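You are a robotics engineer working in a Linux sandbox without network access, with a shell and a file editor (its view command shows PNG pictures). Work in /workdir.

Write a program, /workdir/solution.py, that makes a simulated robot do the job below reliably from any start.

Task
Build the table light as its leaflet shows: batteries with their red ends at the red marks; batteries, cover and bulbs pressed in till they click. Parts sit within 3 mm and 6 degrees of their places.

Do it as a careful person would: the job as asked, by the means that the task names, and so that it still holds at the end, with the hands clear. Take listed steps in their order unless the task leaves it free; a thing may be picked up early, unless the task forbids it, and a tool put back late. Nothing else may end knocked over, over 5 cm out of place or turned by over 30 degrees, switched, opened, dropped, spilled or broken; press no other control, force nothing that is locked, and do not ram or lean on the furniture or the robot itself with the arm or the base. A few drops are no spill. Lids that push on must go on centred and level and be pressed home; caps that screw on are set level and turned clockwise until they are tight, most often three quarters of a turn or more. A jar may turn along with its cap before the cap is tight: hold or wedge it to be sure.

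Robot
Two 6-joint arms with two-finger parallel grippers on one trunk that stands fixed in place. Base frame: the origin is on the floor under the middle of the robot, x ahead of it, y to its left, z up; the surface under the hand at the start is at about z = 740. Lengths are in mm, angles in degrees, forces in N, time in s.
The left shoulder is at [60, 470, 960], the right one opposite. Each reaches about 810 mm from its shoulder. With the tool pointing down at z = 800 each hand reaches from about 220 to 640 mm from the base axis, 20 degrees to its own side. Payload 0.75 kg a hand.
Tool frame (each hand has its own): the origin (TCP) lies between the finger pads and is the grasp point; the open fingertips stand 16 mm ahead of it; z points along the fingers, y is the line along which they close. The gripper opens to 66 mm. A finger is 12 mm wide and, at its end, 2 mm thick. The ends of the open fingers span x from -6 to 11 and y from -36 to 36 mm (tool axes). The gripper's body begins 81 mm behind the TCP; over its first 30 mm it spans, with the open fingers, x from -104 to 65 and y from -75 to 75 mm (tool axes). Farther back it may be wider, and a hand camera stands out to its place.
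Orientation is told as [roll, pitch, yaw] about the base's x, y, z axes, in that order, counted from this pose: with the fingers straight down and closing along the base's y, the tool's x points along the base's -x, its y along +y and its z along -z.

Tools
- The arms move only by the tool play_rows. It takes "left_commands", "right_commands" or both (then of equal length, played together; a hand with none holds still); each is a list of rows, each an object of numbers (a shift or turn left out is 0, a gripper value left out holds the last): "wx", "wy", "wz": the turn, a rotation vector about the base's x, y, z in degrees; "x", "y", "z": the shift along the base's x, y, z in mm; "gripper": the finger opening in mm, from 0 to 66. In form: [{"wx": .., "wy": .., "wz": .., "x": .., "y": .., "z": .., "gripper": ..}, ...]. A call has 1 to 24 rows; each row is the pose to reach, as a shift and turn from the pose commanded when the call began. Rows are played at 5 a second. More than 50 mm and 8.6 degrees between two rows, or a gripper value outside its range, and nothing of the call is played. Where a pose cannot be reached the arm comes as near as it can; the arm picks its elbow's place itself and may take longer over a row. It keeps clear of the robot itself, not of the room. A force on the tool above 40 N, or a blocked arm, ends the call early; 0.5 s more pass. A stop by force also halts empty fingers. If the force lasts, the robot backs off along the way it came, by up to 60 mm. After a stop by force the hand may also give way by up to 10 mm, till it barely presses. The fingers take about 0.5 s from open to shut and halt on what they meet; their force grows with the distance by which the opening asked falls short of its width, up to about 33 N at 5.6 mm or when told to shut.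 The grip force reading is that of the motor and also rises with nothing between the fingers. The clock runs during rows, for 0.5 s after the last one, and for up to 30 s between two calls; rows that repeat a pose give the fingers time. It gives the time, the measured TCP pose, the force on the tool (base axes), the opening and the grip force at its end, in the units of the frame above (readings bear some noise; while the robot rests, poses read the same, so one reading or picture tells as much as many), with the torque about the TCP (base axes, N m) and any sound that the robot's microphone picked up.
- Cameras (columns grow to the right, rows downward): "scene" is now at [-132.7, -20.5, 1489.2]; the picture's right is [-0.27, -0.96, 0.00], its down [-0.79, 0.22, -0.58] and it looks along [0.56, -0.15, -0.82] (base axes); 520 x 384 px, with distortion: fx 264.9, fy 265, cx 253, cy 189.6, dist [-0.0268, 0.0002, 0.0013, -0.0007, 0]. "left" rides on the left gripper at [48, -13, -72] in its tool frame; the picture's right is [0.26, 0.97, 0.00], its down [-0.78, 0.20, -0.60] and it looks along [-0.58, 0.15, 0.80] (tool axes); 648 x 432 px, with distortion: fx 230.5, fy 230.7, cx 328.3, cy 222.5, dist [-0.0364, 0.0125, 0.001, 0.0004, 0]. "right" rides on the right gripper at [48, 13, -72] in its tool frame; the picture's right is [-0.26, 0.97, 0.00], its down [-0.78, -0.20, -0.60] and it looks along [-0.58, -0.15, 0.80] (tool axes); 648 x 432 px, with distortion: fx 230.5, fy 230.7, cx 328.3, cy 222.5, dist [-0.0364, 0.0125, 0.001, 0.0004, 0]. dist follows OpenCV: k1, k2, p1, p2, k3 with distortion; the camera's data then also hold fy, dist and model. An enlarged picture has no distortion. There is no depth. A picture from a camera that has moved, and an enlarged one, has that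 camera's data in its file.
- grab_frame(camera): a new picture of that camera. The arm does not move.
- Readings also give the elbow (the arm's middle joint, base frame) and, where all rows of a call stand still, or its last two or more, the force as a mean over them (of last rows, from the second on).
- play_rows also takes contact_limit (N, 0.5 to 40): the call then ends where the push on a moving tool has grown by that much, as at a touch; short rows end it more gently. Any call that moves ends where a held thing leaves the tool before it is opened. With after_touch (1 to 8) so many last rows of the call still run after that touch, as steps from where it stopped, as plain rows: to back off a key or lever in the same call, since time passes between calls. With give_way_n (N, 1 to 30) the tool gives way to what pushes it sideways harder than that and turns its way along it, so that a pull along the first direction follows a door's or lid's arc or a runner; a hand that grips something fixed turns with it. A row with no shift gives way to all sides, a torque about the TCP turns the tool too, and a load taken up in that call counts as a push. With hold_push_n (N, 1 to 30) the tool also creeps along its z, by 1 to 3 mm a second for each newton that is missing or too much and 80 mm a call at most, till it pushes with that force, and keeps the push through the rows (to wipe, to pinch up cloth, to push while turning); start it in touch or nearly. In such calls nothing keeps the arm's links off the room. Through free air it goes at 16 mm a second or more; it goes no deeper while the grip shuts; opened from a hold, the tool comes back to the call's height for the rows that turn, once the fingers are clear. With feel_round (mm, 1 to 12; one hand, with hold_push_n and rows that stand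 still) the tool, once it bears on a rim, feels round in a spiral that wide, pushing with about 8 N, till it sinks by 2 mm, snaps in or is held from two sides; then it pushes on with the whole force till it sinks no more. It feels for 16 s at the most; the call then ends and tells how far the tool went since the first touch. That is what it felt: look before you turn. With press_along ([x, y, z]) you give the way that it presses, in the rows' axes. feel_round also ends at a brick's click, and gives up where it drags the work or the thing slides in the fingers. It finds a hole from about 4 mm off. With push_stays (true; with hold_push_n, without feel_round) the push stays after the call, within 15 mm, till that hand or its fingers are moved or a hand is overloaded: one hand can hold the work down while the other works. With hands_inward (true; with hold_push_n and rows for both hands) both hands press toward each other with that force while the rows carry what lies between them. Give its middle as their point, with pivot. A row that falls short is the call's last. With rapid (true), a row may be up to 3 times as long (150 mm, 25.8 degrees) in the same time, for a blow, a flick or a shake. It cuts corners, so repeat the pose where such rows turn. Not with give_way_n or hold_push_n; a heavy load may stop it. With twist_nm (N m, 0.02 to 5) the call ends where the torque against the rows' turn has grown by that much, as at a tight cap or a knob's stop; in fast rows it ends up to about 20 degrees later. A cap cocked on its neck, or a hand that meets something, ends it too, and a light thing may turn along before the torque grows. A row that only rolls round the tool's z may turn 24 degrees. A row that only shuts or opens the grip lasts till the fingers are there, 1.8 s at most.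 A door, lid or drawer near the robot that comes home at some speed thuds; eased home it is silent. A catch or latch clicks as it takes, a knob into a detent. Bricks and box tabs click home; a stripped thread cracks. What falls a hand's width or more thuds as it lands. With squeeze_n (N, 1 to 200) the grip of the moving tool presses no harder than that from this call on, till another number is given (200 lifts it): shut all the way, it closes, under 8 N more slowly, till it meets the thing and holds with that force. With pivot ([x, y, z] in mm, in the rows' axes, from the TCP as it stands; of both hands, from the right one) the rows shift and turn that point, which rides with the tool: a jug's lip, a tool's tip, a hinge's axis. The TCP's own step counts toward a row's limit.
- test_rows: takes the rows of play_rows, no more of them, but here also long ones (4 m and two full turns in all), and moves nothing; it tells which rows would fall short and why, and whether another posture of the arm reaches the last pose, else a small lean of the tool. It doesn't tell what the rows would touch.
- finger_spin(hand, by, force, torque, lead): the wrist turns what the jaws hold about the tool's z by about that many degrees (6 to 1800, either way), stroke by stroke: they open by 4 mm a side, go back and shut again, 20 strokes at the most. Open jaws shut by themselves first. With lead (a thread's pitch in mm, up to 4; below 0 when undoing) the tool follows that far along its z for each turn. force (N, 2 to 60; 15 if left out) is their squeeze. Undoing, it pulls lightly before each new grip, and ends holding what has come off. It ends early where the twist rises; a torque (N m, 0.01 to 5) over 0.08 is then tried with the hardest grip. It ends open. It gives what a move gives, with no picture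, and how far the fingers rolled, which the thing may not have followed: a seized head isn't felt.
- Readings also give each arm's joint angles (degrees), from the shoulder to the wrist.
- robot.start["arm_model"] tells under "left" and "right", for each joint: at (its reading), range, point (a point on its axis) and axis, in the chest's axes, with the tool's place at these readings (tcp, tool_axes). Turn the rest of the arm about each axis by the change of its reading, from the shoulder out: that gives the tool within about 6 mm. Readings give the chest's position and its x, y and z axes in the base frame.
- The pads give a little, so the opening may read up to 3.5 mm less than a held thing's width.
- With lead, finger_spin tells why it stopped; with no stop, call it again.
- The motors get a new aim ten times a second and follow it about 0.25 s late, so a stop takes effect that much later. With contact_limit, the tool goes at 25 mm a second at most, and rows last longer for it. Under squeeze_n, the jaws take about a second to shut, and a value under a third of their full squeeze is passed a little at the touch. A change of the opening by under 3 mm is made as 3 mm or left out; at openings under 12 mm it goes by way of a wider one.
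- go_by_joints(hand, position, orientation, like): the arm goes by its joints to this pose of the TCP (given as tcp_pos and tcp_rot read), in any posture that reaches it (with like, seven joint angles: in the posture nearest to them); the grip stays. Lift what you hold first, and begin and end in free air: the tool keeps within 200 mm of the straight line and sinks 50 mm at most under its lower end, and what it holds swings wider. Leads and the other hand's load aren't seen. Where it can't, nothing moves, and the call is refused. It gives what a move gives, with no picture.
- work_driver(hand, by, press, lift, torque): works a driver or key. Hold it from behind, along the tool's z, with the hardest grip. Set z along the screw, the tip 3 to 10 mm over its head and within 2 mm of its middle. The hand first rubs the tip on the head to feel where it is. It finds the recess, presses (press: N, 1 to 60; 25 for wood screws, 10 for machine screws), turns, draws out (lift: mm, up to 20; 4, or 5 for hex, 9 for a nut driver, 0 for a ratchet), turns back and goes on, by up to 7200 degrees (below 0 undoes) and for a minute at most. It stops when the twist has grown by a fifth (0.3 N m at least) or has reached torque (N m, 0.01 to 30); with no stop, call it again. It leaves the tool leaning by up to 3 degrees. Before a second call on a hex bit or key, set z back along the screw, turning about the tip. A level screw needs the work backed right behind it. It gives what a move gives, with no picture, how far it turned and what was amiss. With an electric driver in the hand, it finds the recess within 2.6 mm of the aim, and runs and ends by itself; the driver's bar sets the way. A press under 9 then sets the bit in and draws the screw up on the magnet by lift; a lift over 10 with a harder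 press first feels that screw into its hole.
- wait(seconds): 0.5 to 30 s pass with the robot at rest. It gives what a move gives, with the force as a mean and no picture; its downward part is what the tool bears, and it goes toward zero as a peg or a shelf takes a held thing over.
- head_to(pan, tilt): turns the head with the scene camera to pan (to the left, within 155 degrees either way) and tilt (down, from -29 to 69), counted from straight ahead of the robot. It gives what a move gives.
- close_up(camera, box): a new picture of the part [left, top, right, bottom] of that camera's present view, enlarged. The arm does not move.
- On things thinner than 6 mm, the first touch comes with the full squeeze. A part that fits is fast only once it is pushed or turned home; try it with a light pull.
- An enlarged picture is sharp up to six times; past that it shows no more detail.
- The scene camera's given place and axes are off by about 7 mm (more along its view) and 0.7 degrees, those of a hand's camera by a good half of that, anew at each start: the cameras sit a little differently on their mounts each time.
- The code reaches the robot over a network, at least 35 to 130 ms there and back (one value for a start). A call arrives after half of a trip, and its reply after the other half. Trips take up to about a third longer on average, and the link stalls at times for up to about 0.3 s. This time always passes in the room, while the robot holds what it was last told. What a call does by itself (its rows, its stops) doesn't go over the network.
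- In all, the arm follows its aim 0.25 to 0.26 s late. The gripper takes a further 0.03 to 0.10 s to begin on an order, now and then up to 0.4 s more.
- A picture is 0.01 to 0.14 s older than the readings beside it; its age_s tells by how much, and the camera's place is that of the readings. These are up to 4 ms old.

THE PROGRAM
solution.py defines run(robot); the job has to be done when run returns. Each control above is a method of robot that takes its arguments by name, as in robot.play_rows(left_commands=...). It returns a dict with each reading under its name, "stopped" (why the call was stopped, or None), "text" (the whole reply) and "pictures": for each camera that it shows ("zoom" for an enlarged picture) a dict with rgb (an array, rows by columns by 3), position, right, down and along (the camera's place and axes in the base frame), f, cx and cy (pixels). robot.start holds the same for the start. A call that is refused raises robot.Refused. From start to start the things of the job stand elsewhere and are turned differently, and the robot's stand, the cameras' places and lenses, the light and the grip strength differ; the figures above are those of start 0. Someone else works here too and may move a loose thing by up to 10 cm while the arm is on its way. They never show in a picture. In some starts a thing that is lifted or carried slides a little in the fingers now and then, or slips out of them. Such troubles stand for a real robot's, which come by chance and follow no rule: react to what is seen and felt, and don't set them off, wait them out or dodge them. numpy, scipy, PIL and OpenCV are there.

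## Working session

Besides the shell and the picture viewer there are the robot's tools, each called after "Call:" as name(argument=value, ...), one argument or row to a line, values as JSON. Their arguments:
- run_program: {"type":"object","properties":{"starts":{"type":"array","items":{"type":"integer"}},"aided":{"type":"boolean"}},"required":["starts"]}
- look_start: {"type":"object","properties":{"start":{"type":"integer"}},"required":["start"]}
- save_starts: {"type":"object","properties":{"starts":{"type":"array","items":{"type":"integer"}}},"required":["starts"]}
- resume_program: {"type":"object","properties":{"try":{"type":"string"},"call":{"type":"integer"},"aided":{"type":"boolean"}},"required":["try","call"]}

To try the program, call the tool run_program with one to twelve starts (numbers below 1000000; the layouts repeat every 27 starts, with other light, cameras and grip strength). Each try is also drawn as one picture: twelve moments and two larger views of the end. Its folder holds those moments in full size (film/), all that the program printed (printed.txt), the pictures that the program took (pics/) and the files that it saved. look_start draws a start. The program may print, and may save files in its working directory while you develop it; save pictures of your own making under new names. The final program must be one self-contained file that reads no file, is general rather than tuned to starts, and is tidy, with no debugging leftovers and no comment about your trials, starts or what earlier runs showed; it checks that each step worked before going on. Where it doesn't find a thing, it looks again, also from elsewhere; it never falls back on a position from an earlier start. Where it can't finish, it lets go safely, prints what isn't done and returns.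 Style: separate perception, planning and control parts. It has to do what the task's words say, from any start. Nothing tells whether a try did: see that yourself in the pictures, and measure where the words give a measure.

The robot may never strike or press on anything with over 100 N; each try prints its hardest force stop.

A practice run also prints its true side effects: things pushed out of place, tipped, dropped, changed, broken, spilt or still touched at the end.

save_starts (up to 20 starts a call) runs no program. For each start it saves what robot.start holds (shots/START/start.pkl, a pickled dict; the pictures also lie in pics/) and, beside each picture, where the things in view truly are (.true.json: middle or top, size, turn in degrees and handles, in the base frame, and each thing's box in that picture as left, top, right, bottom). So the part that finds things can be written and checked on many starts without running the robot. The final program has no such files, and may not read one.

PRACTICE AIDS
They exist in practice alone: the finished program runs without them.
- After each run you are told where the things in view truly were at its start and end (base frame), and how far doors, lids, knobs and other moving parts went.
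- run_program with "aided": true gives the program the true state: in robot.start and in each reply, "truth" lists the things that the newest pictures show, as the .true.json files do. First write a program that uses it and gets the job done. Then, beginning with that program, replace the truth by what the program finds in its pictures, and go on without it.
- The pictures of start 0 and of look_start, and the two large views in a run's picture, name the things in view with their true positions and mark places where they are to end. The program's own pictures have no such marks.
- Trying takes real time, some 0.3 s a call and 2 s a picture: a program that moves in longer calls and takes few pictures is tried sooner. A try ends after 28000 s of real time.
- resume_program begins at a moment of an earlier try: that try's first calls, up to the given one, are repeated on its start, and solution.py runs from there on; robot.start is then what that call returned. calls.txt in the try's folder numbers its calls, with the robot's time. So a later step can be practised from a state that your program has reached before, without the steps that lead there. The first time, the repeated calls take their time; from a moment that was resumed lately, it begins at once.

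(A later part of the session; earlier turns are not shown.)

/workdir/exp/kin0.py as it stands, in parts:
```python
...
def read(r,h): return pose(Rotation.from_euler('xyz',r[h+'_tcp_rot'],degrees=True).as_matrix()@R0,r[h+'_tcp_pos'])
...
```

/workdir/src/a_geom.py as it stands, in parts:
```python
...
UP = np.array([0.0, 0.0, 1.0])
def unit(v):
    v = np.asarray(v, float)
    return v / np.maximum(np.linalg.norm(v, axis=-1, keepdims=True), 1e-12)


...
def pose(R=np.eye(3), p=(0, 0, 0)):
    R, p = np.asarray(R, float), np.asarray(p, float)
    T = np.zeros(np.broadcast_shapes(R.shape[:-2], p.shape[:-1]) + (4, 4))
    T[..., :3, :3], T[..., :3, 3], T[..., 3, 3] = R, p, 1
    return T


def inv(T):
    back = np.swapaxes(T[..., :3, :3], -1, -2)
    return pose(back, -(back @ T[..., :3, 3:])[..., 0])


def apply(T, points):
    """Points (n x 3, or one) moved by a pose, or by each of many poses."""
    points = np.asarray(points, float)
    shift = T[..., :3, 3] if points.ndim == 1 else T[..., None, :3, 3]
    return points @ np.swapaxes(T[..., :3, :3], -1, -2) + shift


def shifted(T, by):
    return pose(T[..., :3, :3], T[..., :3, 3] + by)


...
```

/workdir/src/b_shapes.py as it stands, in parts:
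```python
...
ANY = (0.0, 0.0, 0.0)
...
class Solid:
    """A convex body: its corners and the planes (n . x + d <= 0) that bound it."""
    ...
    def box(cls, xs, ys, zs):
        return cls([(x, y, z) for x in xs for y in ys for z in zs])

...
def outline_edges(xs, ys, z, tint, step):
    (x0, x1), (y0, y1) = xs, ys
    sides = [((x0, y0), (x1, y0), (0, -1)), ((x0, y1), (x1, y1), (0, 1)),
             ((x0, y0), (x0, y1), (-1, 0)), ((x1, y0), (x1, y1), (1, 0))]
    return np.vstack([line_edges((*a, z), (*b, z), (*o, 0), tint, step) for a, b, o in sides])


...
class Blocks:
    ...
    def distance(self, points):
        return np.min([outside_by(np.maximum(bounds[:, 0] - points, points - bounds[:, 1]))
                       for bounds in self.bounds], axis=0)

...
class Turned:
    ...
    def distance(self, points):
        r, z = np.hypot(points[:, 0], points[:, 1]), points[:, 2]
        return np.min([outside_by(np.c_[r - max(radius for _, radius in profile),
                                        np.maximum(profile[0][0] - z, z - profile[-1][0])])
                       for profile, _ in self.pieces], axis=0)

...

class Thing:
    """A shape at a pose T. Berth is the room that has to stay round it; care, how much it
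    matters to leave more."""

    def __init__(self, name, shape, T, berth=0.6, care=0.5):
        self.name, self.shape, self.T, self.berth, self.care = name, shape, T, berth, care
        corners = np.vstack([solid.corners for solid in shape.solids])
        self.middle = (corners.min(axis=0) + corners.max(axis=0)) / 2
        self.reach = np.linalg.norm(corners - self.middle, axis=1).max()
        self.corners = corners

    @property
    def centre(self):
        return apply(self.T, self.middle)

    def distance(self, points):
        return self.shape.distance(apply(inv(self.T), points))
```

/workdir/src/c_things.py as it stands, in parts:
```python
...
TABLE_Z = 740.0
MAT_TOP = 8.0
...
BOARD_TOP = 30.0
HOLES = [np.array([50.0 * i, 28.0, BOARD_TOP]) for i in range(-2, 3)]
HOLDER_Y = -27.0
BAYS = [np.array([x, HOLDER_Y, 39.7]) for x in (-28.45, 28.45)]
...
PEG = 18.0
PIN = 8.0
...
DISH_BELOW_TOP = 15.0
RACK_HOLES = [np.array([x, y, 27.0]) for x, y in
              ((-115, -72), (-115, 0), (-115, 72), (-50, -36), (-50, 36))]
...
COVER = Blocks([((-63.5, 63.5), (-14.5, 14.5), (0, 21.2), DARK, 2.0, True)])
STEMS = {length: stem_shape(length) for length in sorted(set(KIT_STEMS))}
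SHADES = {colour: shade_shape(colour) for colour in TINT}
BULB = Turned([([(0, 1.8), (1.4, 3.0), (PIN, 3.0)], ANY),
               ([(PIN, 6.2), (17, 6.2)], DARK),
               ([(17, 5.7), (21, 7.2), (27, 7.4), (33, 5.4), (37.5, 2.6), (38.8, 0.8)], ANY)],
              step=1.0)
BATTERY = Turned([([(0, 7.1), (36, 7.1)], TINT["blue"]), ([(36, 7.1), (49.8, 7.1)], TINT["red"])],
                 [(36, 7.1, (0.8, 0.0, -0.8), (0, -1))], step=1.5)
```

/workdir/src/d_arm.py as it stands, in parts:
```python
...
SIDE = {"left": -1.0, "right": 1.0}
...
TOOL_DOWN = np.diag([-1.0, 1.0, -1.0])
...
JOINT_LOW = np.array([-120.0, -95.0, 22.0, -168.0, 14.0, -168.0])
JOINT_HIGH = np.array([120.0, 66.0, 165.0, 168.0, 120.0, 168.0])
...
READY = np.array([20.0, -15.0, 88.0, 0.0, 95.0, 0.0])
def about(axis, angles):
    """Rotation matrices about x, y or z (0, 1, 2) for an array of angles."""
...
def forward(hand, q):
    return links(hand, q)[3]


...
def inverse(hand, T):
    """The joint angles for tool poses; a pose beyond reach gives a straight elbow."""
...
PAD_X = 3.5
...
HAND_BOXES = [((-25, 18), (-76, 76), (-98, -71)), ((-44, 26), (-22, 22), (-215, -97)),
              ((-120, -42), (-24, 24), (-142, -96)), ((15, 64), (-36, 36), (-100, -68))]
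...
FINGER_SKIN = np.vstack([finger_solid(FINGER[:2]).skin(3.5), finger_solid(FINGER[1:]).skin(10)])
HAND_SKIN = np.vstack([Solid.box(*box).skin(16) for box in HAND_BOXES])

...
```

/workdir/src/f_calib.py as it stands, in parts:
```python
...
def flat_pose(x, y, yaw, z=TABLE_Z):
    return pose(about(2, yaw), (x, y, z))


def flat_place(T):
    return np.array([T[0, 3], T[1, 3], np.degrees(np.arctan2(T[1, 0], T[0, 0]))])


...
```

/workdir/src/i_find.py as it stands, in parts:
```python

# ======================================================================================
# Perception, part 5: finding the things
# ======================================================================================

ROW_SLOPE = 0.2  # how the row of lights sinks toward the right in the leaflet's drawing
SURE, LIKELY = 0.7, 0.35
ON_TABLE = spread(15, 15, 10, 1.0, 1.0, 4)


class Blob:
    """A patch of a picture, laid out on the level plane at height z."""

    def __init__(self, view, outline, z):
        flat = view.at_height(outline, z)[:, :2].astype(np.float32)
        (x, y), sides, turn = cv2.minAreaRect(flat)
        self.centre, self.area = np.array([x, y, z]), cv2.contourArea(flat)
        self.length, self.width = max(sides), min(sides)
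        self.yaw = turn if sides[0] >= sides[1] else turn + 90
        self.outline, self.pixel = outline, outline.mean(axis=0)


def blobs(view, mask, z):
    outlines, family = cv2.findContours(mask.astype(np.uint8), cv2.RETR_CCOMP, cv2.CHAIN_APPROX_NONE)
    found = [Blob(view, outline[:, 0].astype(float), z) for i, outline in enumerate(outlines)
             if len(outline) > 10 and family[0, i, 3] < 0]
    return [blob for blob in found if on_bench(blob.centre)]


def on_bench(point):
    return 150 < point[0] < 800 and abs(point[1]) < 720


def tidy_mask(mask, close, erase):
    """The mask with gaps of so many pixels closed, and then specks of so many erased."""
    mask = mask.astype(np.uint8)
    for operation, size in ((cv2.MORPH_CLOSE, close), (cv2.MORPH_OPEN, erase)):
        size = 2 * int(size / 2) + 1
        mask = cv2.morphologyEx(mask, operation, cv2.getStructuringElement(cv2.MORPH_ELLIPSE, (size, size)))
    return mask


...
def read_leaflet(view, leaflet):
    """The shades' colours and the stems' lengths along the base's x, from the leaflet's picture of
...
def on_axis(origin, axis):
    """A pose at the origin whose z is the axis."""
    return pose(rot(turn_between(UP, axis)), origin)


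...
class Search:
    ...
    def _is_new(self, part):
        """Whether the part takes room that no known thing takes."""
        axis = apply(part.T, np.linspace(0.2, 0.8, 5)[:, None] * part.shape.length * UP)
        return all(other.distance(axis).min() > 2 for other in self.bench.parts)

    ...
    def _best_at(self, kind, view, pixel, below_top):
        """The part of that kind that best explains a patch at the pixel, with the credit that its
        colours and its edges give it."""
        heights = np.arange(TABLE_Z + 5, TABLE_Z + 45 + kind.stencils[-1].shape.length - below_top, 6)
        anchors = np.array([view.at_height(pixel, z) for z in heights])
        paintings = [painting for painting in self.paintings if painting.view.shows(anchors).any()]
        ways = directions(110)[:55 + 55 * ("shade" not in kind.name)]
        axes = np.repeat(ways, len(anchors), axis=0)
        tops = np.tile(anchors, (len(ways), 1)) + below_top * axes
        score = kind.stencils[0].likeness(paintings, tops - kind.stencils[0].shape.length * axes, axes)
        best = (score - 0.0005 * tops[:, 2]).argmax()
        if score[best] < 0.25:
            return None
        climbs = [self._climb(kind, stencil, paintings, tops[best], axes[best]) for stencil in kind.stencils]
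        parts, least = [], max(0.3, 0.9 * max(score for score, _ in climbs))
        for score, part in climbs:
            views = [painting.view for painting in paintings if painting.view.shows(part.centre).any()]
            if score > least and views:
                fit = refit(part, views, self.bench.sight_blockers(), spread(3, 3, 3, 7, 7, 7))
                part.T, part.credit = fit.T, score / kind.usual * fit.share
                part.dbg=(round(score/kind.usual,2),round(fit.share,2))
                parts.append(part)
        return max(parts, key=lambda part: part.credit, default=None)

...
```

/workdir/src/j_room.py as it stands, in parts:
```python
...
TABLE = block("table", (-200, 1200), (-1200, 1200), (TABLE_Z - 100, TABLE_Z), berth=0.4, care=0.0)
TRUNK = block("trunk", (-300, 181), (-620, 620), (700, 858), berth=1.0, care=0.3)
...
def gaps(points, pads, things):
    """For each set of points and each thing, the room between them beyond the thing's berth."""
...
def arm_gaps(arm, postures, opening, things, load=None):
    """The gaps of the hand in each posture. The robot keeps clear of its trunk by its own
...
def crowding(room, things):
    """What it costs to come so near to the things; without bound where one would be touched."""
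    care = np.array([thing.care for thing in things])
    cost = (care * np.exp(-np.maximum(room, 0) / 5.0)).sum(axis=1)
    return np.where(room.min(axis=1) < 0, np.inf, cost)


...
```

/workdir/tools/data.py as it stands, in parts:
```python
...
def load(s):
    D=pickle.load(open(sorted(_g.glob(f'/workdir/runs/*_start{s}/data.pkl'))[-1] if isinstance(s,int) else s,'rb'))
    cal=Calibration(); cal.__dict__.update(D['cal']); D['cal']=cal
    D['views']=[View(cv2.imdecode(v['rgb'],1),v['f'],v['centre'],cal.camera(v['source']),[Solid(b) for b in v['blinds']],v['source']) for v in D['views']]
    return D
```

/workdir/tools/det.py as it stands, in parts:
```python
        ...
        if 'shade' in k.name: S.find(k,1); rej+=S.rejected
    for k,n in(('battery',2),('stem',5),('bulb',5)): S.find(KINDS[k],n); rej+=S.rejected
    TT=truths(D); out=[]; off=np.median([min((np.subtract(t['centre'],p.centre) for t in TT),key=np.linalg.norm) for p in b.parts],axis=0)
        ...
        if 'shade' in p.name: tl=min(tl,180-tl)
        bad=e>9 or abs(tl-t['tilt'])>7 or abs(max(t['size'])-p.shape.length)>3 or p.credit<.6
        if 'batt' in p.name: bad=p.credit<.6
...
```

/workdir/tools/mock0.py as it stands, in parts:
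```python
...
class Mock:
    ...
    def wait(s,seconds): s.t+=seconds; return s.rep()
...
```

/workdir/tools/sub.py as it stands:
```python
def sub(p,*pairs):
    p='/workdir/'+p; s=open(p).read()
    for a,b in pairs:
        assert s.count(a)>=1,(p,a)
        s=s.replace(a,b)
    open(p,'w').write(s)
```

```bash
cd /workdir
python3 - <<'E'
exec(open('tools/sub.py').read())
sub('src/i_find.py',("score / kind.usual * fit.share","min(score / kind.usual, 1) ** 1.5 * fit.share"),("SURE, LIKELY = 0.7, 0.35","SURE, LIKELY = 0.65, 0.28"),
("        return all(other.distance(axis)","        return self.bench.holds(part.centre) and all(other.distance(axis)"))
sub('tools/det.py',("(('battery',2),('stem',5),('bulb',5))","(('stem',5),('battery',2),('bulb',5))"),("p.credit<.6","p.credit<.45"))
open('src/i_world.py','w').write('''

class Seat:
    """A part's place on the base. Coming down, the part meets its guide at entry mm above it and
    may meet other things from clear mm on; it sits on the base, or on the part in another seat."""

    def __init__(self, name, shape, T, entry, clear=None, clicks=False, on=None):
        self.name, self.shape, self.T, self.clicks, self.on = name, shape, T, clicks, on
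        self.entry, self.clear, self.part = entry, clear or entry, None


def building_steps(colours, lengths):
    """The leaflet's steps in their order, each a list of seats."""
    batteries = [Seat("battery", BATTERY, on_axis(bay - (BATTERY.length / 2, 0, 0), (1, 0, 0)), 9.0, clicks=True)
                 for bay in BAYS]
    cover = Seat("cover", COVER, pose(p=(0, HOLDER_Y, BOARD_TOP)), 17.0, clicks=True)
    stems = [Seat("stem", STEMS[length], pose(p=hole - PEG * UP), PEG) for hole, length in zip(HOLES, lengths)]
    tops = [shifted(stem.T, stem.shape.length * UP) for stem in stems]
    bulbs = [Seat("bulb", BULB, shifted(top, -PIN * UP), PIN, clicks=True, on=stem)
             for top, stem in zip(tops, stems)]
    shades = [Seat(colour + " shade", SHADES[colour], shifted(top, -DISH_BELOW_TOP * UP), 7.0,
                   clear=DISH_BELOW_TOP + BULB.length - PIN, on=stem)
              for colour, top, stem in zip(colours, tops, stems)]
    return [batteries, [cover], stems, bulbs, shades]


class Bench:
    """What is known to be where."""

    def __init__(self, base, tray, mat, leaflet):
        self.base, self.tray, self.mat, self.leaflet = base, tray, mat, leaflet
        self.parts, self.clutter, self.seats = [], [], []

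    @property
    def loose(self):
        return [part for part in self.parts if all(seat.part is not part for seat in self.seats)]

    def move_base(self, T):
        motion = flat_pose(*flat_place(T)) @ inv(self.base.T)
        for thing in [self.base] + [seat.part for seat in self.seats if seat.part]:
            thing.T = motion @ thing.T

    def holds(self, point):
        """Whether a part could have got to that point."""
        return self.mat.centre[1] - 260 < point[1] < self.tray.centre[1] + 320 and on_bench(point)

    def sight_blockers(self, but=None):
        return [thing for thing in (self.base, self.tray, *self.parts) if thing is not but]

    def obstacles(self, but=None):
        return [TABLE, TRUNK, self.mat, self.leaflet, *self.clutter, *self.sight_blockers(but)]

    def floor(self, points):
        """The height of the table, or of the mat, rack or base on it, at each point."""
        height = np.zeros(points.shape[:-1])
        for thing in (self.mat, self.tray, self.base):
            local = apply(inv(thing.T), points)[..., :2]
            for xs, ys, zs in thing.shape.bounds:
                over = np.all((local > (xs[0], ys[0])) & (local < (xs[1], ys[1])), axis=-1)
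                height = np.maximum(height, over * zs[1])
        return TABLE_Z + height

    def swatches(self):
        """Points all over the bench, and the colours that they have when they are bare."""
        lo, hi = self.mat.centre - 170, self.tray.centre + 170
        points = np.array([(x, y, 0.0) for x in np.arange(lo[0], hi[0], 12) for y in np.arange(lo[1], hi[1], 12)])
        points[:, 2] = self.floor(points)
        known = {0: PAINTS["wood"][0], MAT_TOP: PAINTS["mat"][0], BOARD_TOP: PAINTS["walnut"][0]}
        colours = np.array([known.get(z - TABLE_Z, (1.05, 0.87, 0.62)) for z in points[:, 2]])
        return points, colours
''')
open('src/k_plan.py','w').write('''

# ======================================================================================
# Planning, part 2: how to hold a part, and with which arm to move it
# ======================================================================================

HOVER = 45.0
RELEASE_GAP = 3.0
RELAY_COST = 2.5


class Grips:
    """Ways to hold a part across its y: the tool's poses in the part's frame, and their costs.
    The pads meet it at spot, depth mm ahead of the TCP; at a tilt above 0 the camera is low."""

    def __init__(self, width, spot, depth, costs):
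        self.width, self.spot = width, np.array(spot, float)
        R = about(1, -np.array(list(costs), float)) @ TOOL_DOWN
        self.poses, self.costs = pose(R, self.spot - R @ (PAD_X, 0, depth)), np.array(list(costs.values()), float)


def grips_for(thing):
    if thing.name == "stem":
        return Grips(39.0, (0, 0, thing.shape.length - 16.5), 8.0,
                     {15: 0.1, 25: 0, 35: 0.1, 45: 0.3, 55: 0.5, 65: 0.8, 75: 1.1, -65: 1.2, -75: 1.3})
    if thing.name == "bulb":
        return Grips(14.6, (0, 0, 24), 11.5,
                     {10: 0, 30: 0, 55: 0, 62: 0.05, 70: 0.2, 80: 0.5, 90: 0.9, -60: 0.6, -70: 0.7, -80: 0.9})
    if thing.name == "battery":
        return Grips(14.2, (0, 0, 25), 11.5,
                     {side * (90 + tilt): (tilt / 45) ** 2 for side in (-1, 1) for tilt in range(-40, 41, 10)})
    if thing.name == "cover":
        return Grips(29.0, (0, 0, 13), 9.0, {tilt: (tilt / 45) ** 2 for tilt in range(-45, 46, 9)})
    if thing.name == "base":
        return Grips(21.9, (0, HOLDER_Y, 37), 13.0, {tilt: (tilt / 60) ** 2 for tilt in range(-50, 51, 10)})
    return Grips(37.5, (0, 0, 28), 9.0, {0: 0.1, 10: 0, 20: 0, 30: 0.15, 40: 0.4, 50: 0.7, 65: 1.2, 80: 1.6})


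def spun(shape, T, step=10):
    """The poses in which a part looks as it does at T."""
    if isinstance(shape, Turned):
        return on_axis(T[:3, 3], T[:3, 2]) @ pose(about(2, np.arange(0, 360, step) + flat_heading(T[:3, 2])))
    return T @ pose(about(2, [0.0, 180.0]))


def flat_heading(way):
    return np.degrees(np.arctan2(way[1], way[0]))


def strain(q):
    """What it costs to work in a posture: near its limits an arm is hard to set finely."""
    room = np.minimum(q - JOINT_LOW, JOINT_HIGH - q)
    cost = np.exp(-np.maximum(room, 0) / 7).sum(axis=-1) + 0.25 * (q[..., 3] / 90) ** 2
    return np.where(room.min(axis=-1) > 2, cost, np.inf)


def way_in(T):
    """The way up from tool poses that keeps a part midway between the fingers."""
    across = T[..., :3, 1]
    return unit(UP - across * across[..., 2:])


def pose_costs(arm, tools, opening, things=None, hover=HOVER):
    """What it costs to come down to each tool pose from hover mm above; the room counts only
    where things are given."""
    cost = np.where((np.abs(tools[:, 2, 1]) < 0.55) & (tools[:, 2, 2] < 0.05), 2 * tools[:, 2, 1] ** 2, np.inf)
    low, high = (arm.posture_for(shifted(tools, height * way_in(tools))) for height in (0, hover))
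    cost += (strain(low) + strain(high)) / 2 + np.where(np.abs(high - low).max(axis=1) < 14 + hover / 4, 0, np.inf)
    for share in (0, 0.25, 0.55, 1) if things else ():
        left = np.flatnonzero(np.isfinite(cost))
        if len(left):
            q = low[left] + share * (high - low)[left]
            cost[left] += crowding(arm_gaps(arm, q, opening, things), things) / (1 + 6 * share)
    return cost


class Reach:
    """For each grip of a part at the pose T: the best tool pose of an arm there, and its cost."""

    def __init__(self, arm, shape, T, grips, opening, things=None, hover=HOVER, only=None, step=10):
        tools = spun(shape, T, step)[None] @ grips[:, None]
        asked = np.ones(len(grips), bool) if only is None else only
        costs = np.full(tools.shape[:2], np.inf)
        if asked.any():
            costs[asked] = pose_costs(arm, tools[asked].reshape(-1, 4, 4), opening, things, hover).reshape(
                -1, tools.shape[1])
        self.costs, self.tools = costs.min(axis=1), tools[np.arange(len(grips)), costs.argmin(axis=1)]


class Spot:
    """Where to put a part: a pose, the thing whose sight guides it there, if any, and the heights
    as for a seat."""

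    def __init__(self, T, guide=None, entry=0.0, clear=0.0, seat=None):
        self.T, self.guide, self.entry, self.clear, self.seat = T, guide, entry, clear, seat
        self.hover = clear + 28.0


class Move:
    """A part's way from where it is to a spot: the arm, the tool's pose at the pick, the opening."""

    def __init__(self, cost, arm, part, tool, opening, spot):
        self.cost, self.arm, self.part, self.tool, self.opening, self.spot = cost, arm, part, tool, opening, spot


class Planner:
    """Chooses arms, grips and spots."""

    def __init__(self, arms, bench):
        self.arms, self.bench = arms, bench

    def spot_of(self, seat):
        guide = seat.on.part if seat.on else self.bench.base
        return Spot(self.bench.base.T @ seat.T, guide, seat.entry, seat.clear, seat)

    def picks(self, arm, part, T=None, only=None):
        """For each grip, the cost, the tool's pose and the opening with which to take the part."""
        grips, things = grips_for(part), self.bench.obstacles(but=part)
        T = part.T if T is None else T
        gaps_and_costs = ((6.0, 0.0), (2.5, 0.5))
        tries = [Reach(arm, part.shape, T, grips.poses, grips.width + 2 * gap, things, only=only)
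                 for gap, _ in gaps_and_costs]
        costs = np.array([reach.costs + extra for reach, (_, extra) in zip(tries, gaps_and_costs)])
        best = costs.argmin(axis=0)
        return (costs.min(axis=0) + grips.costs, [tries[k].tools[i] for i, k in enumerate(best)],
                [grips.width + 2 * gaps_and_costs[k][0] for k in best])

    def puts(self, arm, part, spot, grips, only=None):
        opening = grips_for(part).width + 2 * RELEASE_GAP
        return Reach(arm, part.shape, spot.T, grips, opening, self.bench.obstacles(but=part), spot.hover, only)

    def best_move(self, parts, spots_for, bias=lambda part, spot: 0.0):
        """The cheapest way to bring one of the parts to one of its spots with one grip, or None."""
        moves = []
        for part in parts:
            for arm in self.arms.values():
                costs, tools, openings = self.picks(arm, part)
                for spot in spots_for(part) if np.isfinite(costs).any() else ():
                    total = costs + self.puts(arm, part, spot, grips_for(part).poses, np.isfinite(costs)).costs
                    i = total.argmin()
                    moves.append(Move(total[i] + bias(part, spot), arm, part, tools[i], openings[i], spot))
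        return min((move for move in moves if np.isfinite(move.cost)), key=lambda move: move.cost, default=None)

    def resting_spots(self, part):
        """Free places where the part can wait."""
        bench, spots = self.bench, []
        others = [thing for thing in bench.obstacles(but=part)[2:]]
        if part.name == "stem":
            for hole in apply(bench.tray.T, RACK_HOLES):
                if all(other.distance(hole + [[0, 0, 5], [0, 0, 45]]).min() > 22 for other in bench.parts
                       if other is not part):
                    spots.append(Spot(pose(p=hole - PEG * UP), bench.tray, PEG, PEG))
            return spots
        front = bench.tray.centre[0] - 140
        grid = np.array([(x, y, 0.0) for x in np.arange(front, front + 300, 30)
                         for y in np.arange(bench.mat.centre[1] - 90, bench.tray.centre[1] + 100, 30)])
        grid[:, 2] = bench.floor(grid)
        turn = np.radians(np.arange(0, 360, 30))
        ring = grid[:, None] + (part.reach + 14) * np.c_[np.cos(turn), np.sin(turn), 0 * turn]
        free = (bench.floor(ring) == grid[:, 2:]).all(axis=1) & (grid[:, 2] <= TABLE_Z + MAT_TOP)
        for other in others:
            if other not in (bench.mat, bench.tray):
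                free &= other.distance(grid + 8 * UP) > part.reach + 22
        for point in grid[free]:
            if "shade" in part.name:
                spots.append(Spot(pose(p=point)))
            for yaw in range(0, 180 if part.name == "cover" else 360, 45) if "shade" not in part.name else ():
                T = flat_pose(*point[:2], yaw, point[2])
                if part.name != "cover":
                    T = T @ on_axis((-part.shape.length / 2, 0, part.shape.radius), (1, 0, 0))
                spots.append(Spot(T))
        return spots

    def best_relay(self, parts, spots_for, most=8):
        """The first half of the cheapest way to one of a part's spots by way of a resting spot."""
        moves = []
        for part in parts:
            grips = grips_for(part)
            picks = {arm: self.picks(arm, part) for arm in self.arms.values()}
            ends = {arm: np.min([self.puts(arm, part, spot, grips.poses).costs for spot in spots_for(part)], axis=0)
                    for arm in self.arms.values()}
            if not (any(np.isfinite(pick[0]).any() for pick in picks.values())
                    and np.isfinite(list(ends.values())).any()):
                continue

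            def roughly(spot):
                costs = {arm: Reach(arm, part.shape, spot.T, grips.poses, 0, step=30).costs for arm in picks}
                return (min((costs[arm] + picks[arm][0]).min() for arm in picks)
                        + min((costs[arm] + ends[arm] + grips.costs).min() for arm in picks))

            for spot in sorted(self.resting_spots(part), key=roughly)[:most]:
                onward = min((self.picks(arm, part, spot.T, np.isfinite(end))[0] + end).min()
                             for arm, end in ends.items())
                for arm, (costs, tools, openings) in picks.items() if np.isfinite(onward) else ():
                    total = costs + self.puts(arm, part, spot, grips.poses, np.isfinite(costs)).costs
                    i = total.argmin()
                    moves.append(Move(total[i] + onward + RELAY_COST, arm, part, tools[i], openings[i], spot))
        return min((move for move in moves if np.isfinite(move.cost)), key=lambda move: move.cost, default=None)

    def in_the_way(self, parts):
        """The loose parts that stand near these, the nearest first."""
        near = {other: min(np.linalg.norm((other.centre - part.centre)[:2]) - other.middle[2] for part in parts)
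                for other in self.bench.loose if other not in parts}
        return sorted((other for other in near if near[other] < 70), key=near.get)

    def base_cost(self, places, seats):
        """How hard the seats would be to fill with the base at each of the places."""
        total = np.zeros(len(places))
        for seat in seats:
            grips = grips_for(seat)
            usual = grips.costs < (1.0 if seat.name != "stem" else 0.4)
            usual &= (grips.poses[:, 2, 2] > -0.6) | (seat.name != "bulb")
            local = (spun(seat.shape, seat.T, 30)[None] @ grips.poses[usual, None])
            own = np.repeat(grips.costs[usual], local.shape[1])
            local = local.reshape(-1, 4, 4)
            level = (np.abs(local[:, 2, 1]) < 0.1) & (local[:, 2, 2] < 0)
            tools, costs = places[:, None] @ local[level], [np.full(len(places), 8.0)]
            for hand, arm in self.arms.items():
                cost = strain(arm.posture_for(shifted(tools, 20 * UP))) + own[level]
                cost[apply(tools, HAND_CORNERS)[..., 0].min(axis=-1) < 190] = np.inf
                nearer = "right" if seat.name == "cover" or "shade" in seat.name else "left"
                costs.append(np.sort(cost, axis=1)[:, :2].clip(0, 5).mean(axis=1) + RELAY_COST * (hand != nearer))
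            total += np.min(costs, axis=0)
        return total

    def base_fits(self, places, margin):
        """Whether the base, at each of the places, stays so far from the other things."""
        bench = self.bench
        rim = np.vstack([outline_edges((-125, 125), (-55, 55), z, ANY, 8)[:, :3] for z in (5, 28)])
        things = [bench.tray, bench.mat, bench.leaflet, *bench.loose]
        points = apply(places, rim)
        return ((gaps(points, np.zeros(len(rim)), things).min(axis=1) > margin)
                & (points[..., 0].min(axis=1) > max(bench.tray.centre[0] - 190, 215)))

    def best_drag(self, least_gain):
        """The arm, the tool's pose and the base's poses for a drag that eases the job, or None."""
        bench, grips = self.bench, grips_for(self.bench.base)
        seats = [seat for seat in bench.seats if seat.part is None]
        here = flat_place(bench.base.T)
        middle = (bench.tray.centre[1] + bench.mat.centre[1]) / 2
        places = np.array([(x, y, here[2] + turn) for x in np.arange(330, max(here[0], 450) + 1, 24)
                           for y in middle + np.arange(-100, 101, 20) for turn in range(-90, 91, 15)])
        places = places[self.base_fits(flat_pose(*places.T), 9)]
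        effort = np.linalg.norm((places - here) / (200, 200, 45), axis=1)
        costs = self.base_cost(flat_pose(*places.T), seats) + effort
        limit = self.base_cost(bench.base.T[None], seats)[0] - least_gain
        holds = np.vstack([grips.poses, grips.poses @ pose(about(2, 180.0), (2 * PAD_X, 0, 0))])
        things = bench.obstacles(but=bench.base)
        snug = min(gap for gap in (4, 0, -3) if gap == -3 or not self.base_fits(bench.base.T[None], gap + 4)[0]
                   or gap == 4) if not self.base_fits(bench.base.T[None], 4)[0] else 4
        for i in np.argsort(costs)[:150]:
            if costs[i] > limit:
                break
            for turn_from in (0.0, 0.5):
                share = np.linspace(0, 1, 13)[:, None]
                share = np.c_[share, share, np.clip((share - turn_from) / (1 - turn_from), 0, 1)]
                path = flat_pose(*(here + share * (places[i] - here)).T)
                if not self.base_fits(path[1:], snug).all():
                    continue
                for arm in self.arms.values():
                    tools = path[None, ::3] @ holds[:, None]
                    cost = pose_costs(arm, tools.reshape(-1, 4, 4), grips.width + 10, things).reshape(len(holds), -1)
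                    smooth = np.abs(np.diff(arm.posture_for(tools), axis=1)).max(axis=(1, 2)) < 45
                    cost = np.where(smooth, cost.max(axis=1), np.inf) + np.tile(grips.costs, 2)
                    if np.isfinite(cost.min()):
                        return arm, holds[cost.argmin()], path
        return None
''')
sub('src/f_calib.py',("return pose(about(2, yaw), (x, y, z))","return pose(about(2, yaw), np.stack(np.broadcast_arrays(x, y, z), axis=-1))"))
sub('src/d_arm.py',("HAND_SKIN = ","HAND_CORNERS = np.vstack([Solid.box(*box).corners for box in HAND_BOXES])\nHAND_SKIN = "))
sub('src/b_shapes.py',("berth=0.6, care=0.5):\n        self.name, self.shape, self.T, self.berth, self.care = name, shape, T, berth, care","berth=None, care=None):\n        self.name, self.shape, self.T = name, shape, T\n        usual = CAUTION.get(name, (0.6, 0.5))\n        self.berth, self.care = (usual[0] if berth is None else berth), (usual[1] if care is None else care)"),
("class Thing:","CAUTION = {\"stem\": (2.5, 1.5), \"leaflet\": (4.0, 2.0), \"mat\": (0.3, 0.0), \"tray\": (0.3, 0.3), \"base\": (0.3, 0.3)}\n\n\nclass Thing:"))
E
(python3 tools/det.py 0 5 7 2 4 6 8 > /tmp/o1 2>&1 &  python3 tools/det.py 1 3 13 9 10 11 >/tmp/o2 2>&1; wait; cat /tmp/o1 /tmp/o2 | sed 's/np.float64//g; s/REJ.*//')
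cat > tools/plansim.py <<'E'
"""kinematic walk through the whole job on saved benches"""
exec(open('/workdir/tools/lib.py').read())
class A:
    def __init__(s,h): s.hand,s.offsets,s.q=h,np.zeros(6),READY
    def tool_at(s,q): return forward(s.hand,q)
    def posture_for(s,T): return inverse(s.hand,T)
def bench(s):
    b=pickle.load(open(f'/tmp/bench{s}.pkl','rb'))
    for p in b.parts: p.shape={'battery':BATTERY,'bulb':BULB,'cover':COVER}.get(p.name) or (STEMS[p.shape.length] if p.name=='stem' else SHADES[p.name.split()[0]])
    return b
for s in map(int,sys.argv[1:]):
    b=bench(s); steps=building_steps(list(SHADES),[60.,80.,100.,80.,60.]); b.seats=sum(steps,[]); P=Planner({h:A(h) for h in SIDE},b); t0=time.time()
    out=[f'{s}: {flat_place(b.base.T).round()} c{P.base_cost(b.base.T[None],b.seats)[0]:.0f}']
    for k in range(3):
        d=P.best_drag(2.5)
        if not d: break
        b.move_base(d[2][-1]); out.append(f'drag {d[0].hand[0]} {flat_place(b.base.T).round()} c{P.base_cost(b.base.T[None],b.seats)[0]:.0f}')
    out.append(f'({time.time()-t0:.0f}s)\n   ')
    for step in steps:
        for n in range(12):
            free=[x for x in step if not x.part and not(x.on and not x.on.part)]; sp=lambda p:[P.spot_of(x) for x in free if x.shape is p.shape]; parts=[p for p in b.loose if sp(p)]
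            if not parts: break
            m=P.best_move(parts,sp,lambda p,x:x.T[2,3]/20+p.shape.length/20 if p.name!='cover' else 0); tag=''
            if not m: m=P.best_relay(parts,sp); tag='RELAY'
            if not m:
                m=next((x for x in(P.best_move([o],lambda p:P.resting_spots(p)[::1 if p.name=='stem' else 23]) for o in P.in_the_way(parts)) if x),None); tag='CLEAR'
            if not m: out.append(f'!!STUCK {[(p.name,p.centre.round().tolist()) for p in parts]}'); break
            c=m.cost-(0 if tag or m.part.name=='cover' else m.spot.T[2,3]/20+m.part.shape.length/20); G=inv(m.part.T)@m.tool
            out.append(f'{tag}{m.part.name[:3]}{m.arm.hand[0].upper()}{c:.1f}'); m.part.T=m.spot.T
            if m.spot.seat: m.spot.seat.part=m.part
    print(' '.join(out),f'{time.time()-t0:.0f}s',flush=True)
E
timeout 500 python3 tools/plansim.py 0
```

```text
0 18 12s off [ 2. -1.  0.] min 0.64 ['bulb39 ((1.04), 0.67) e2 tilt104/116 push-in bulb [274. 107. 752.]'] 
5 18 9s off [-5.  5. -0.] min 0.59 [] 
7 18 19s off [ 8. -4. -0.] min 0.32 ['bulb39 ((0.63), 0.65) e54 tilt86/86 push-in bulb [329. 361. 749.]'] 
2 18 16s off [-5.  4.  1.] min 0.53 [] 
4 18 23s off [-7. -3.  0.] min 0.6 ['purple shade40 ((1.02), 0.77) e3 tilt11/19 purple shade [ 229. -243.  767.]'] 
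6 17 14s off [0. 0. 0.] min 0.52 [] 
8 18 17s off [-4.  4.  0.] min 0.63 [] 
1 18 25s off [ 4.  0. -0.] min 0.5 [] 
3 18 20s off [ 2. -4. -0.] min 0.5 [] 
13 18 16s off [-3.  3.  0.] min 0.4 ['stem80 ((0.71), 0.67) e1 tilt86/85 medium stem [397. 163. 757.]'] 
9 18 9s off [ 3. -0. -1.] min 0.61 [] 
10 18 9s off [-4.  1. -0.] min 0.32 ['bulb39 ((0.72), 0.52) e3 tilt81/81 push-in bulb [200. 116. 745.]'] 
11 18 17s off [ 3. -2. -0.] min 0.52 [] 
0: [ 514. -184.  163.] c29 drag r [ 402. -109. -167.] c12 (1s)
    CLEARsteL0.2 !!STUCK [('battery', [609.0, 44.0, 755.0]), ('battery', [636.0, 199.0, 751.0])] covR0.2 steR0.1 steL0.9 steL0.9 steR0.5 CLEARbatL2.6 !!STUCK [('stem', [636.0, -14.0, 770.0])] bulL1.7 bulL2.3 CLEARbatL1.8 CLEARbatL1.8 CLEARbatL1.8 CLEARbatL1.8 CLEARbatL1.8 CLEARbatL1.8 CLEARbatL1.8 CLEARbatL1.8 CLEARbatL1.8 CLEARbatL1.8 bluR0.2 purR0.2 yelR0.4 greR0.2 34s
```

```bash
cd /workdir
cat > /tmp/a.py <<'E'
import sys; sys.argv=['x']; exec(open('/workdir/tools/plansim.py').read())
b=bench(0); steps=building_steps(list(SHADES),[60.,80.,100.,80.,60.]); b.seats=sum(steps,[]); P=Planner({h:A(h) for h in SIDE},b); b.move_base(flat_pose(402,-109,-167))
for p in b.loose:
    if p.name in('battery','bulb') or p.centre[0]>630:
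        g=grips_for(p); print(p.name,p.centre.round(),round(flat_heading(p.T[:3,2])))
        for a in P.arms.values():
            r=Reach(a,p.shape,p.T,g.poses,0).costs
            if np.isfinite(r).any(): print('  ',a.hand,'ik',r.round(1),'\n        full',P.picks(a,p)[0].round(1))
for seat in(steps[0][0],steps[3][0],steps[3][4]):
    p=[p for p in b.loose if p.name==seat.name][0]
    for a in P.arms.values(): print(seat.name,a.hand,P.puts(a,p,P.spot_of(seat),grips_for(p).poses).costs.round(1))
E
python3 /tmp/a.py
```

```text
stem [636. -14. 770.] -121
battery [609.  44. 755.] -22
   left ik [inf inf inf inf inf inf inf inf 0.6 inf inf inf inf inf inf inf inf 0.6] 
        full [inf inf inf inf inf inf inf inf inf inf inf inf inf inf inf inf inf inf]
battery [636. 199. 751.] -29
   left ik [inf inf inf inf inf inf inf inf 0.8 inf inf inf inf inf inf inf 0.6 0.2] 
        full [inf inf inf inf inf inf inf inf inf inf inf inf inf inf inf inf 1.9 inf]
bulb [274. 107. 752.] 176
   left ik [inf 0.4 0.2 0.2 0.1 0.1 0.1 0.2 0.1 0.1] 
        full [inf inf inf inf inf inf inf inf inf inf]
   right ik [inf inf 0.7 0.5 0.4 0.3 0.3 0.6 0.4 0.3] 
        full [inf inf inf inf inf inf inf inf inf inf]
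bulb [382. -26. 747.] -170
   left ik [inf 0.6 0.2 0.2 0.2 0.2 0.3 0.2 0.2 0.2] 
        full [inf inf inf inf inf inf inf inf inf inf]
   right ik [0.6 0.3 0.1 0.1 0.1 0.1 0.2 0.1 0.1 0.1] 
        full [inf inf inf inf inf inf inf inf inf inf]
bulb [514.  28. 755.] -73
   right ik [inf inf 0.7 0.7 0.8 0.9 inf 0.7 0.8 0.9] 
        full [inf inf inf inf inf inf inf inf inf inf]
bulb [516. 189. 755.] 155
   left ik [1.5 0.9 0.5 0.3 0.3 0.5 0.8 0.3 0.1 0. ] 
        full [inf inf inf inf inf inf inf inf inf inf]
bulb [585. 191. 756.] -134
   left ik [inf 0.8 0.3 0.2 0.2 0.2 0.3 0.2 0.2 0.2] 
        full [inf inf inf inf inf 4.  3.6 inf inf 4.5]
battery left [inf inf inf inf inf inf inf inf inf inf inf inf inf inf inf inf inf inf]
battery right [0.6 0.4 0.3 0.3 0.3 0.5 inf inf inf 0.6 0.4 0.3 0.3 0.3 0.5 inf inf inf]
bulb left [inf inf 0.7 0.8 0.9 1.3 inf 1.  inf inf]
bulb right [0.1 0.1 0.2 0.2 0.3 0.4 0.6 0.2 0.3 inf]
bulb left [inf 0.3 0.3 0.4 0.5 0.9 inf 0.5 inf inf]
bulb right [0.  0.  0.1 0.1 0.2 0.3 0.4 0.1 0.2 inf]
```

```bash
cd /workdir && ls && wc -l src/*.py exp/*.py tools/*
```

```text
__pycache__
exp
pics
runs
shots
solution.py
src
start0
tools
v
    66 src/a_geom.py
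   207 src/b_shapes.py
    76 src/c_things.py
   138 src/d_arm.py
   226 src/e_track.py
   125 src/f_calib.py
    99 src/g_eyes.py
   141 src/h_paint.py
   297 src/i_find.py
    70 src/i_world.py
   138 src/j_room.py
   267 src/k_plan.py
    92 src/m_control.py
    37 exp/cal.py
    11 exp/dog.py
    29 exp/kin0.py
    34 exp/mv0.py
    16 exp/push.py
    24 exp/stiff.py
    51 exp/surv.py
    18 exp/survey.py
    48 exp/tour.py
     3 tools/build.sh
     6 tools/data.py
    28 tools/det.py
    20 tools/dev.py
    38 tools/geofit.py
     8 tools/k.py
    25 tools/lib.py
    45 tools/mock0.py
    11 tools/mock1.py
    10 tools/mont.py
    14 tools/mos.py
    31 tools/plansim.py
     6 tools/sub.py
    15 tools/tr.py
  2470 total
```

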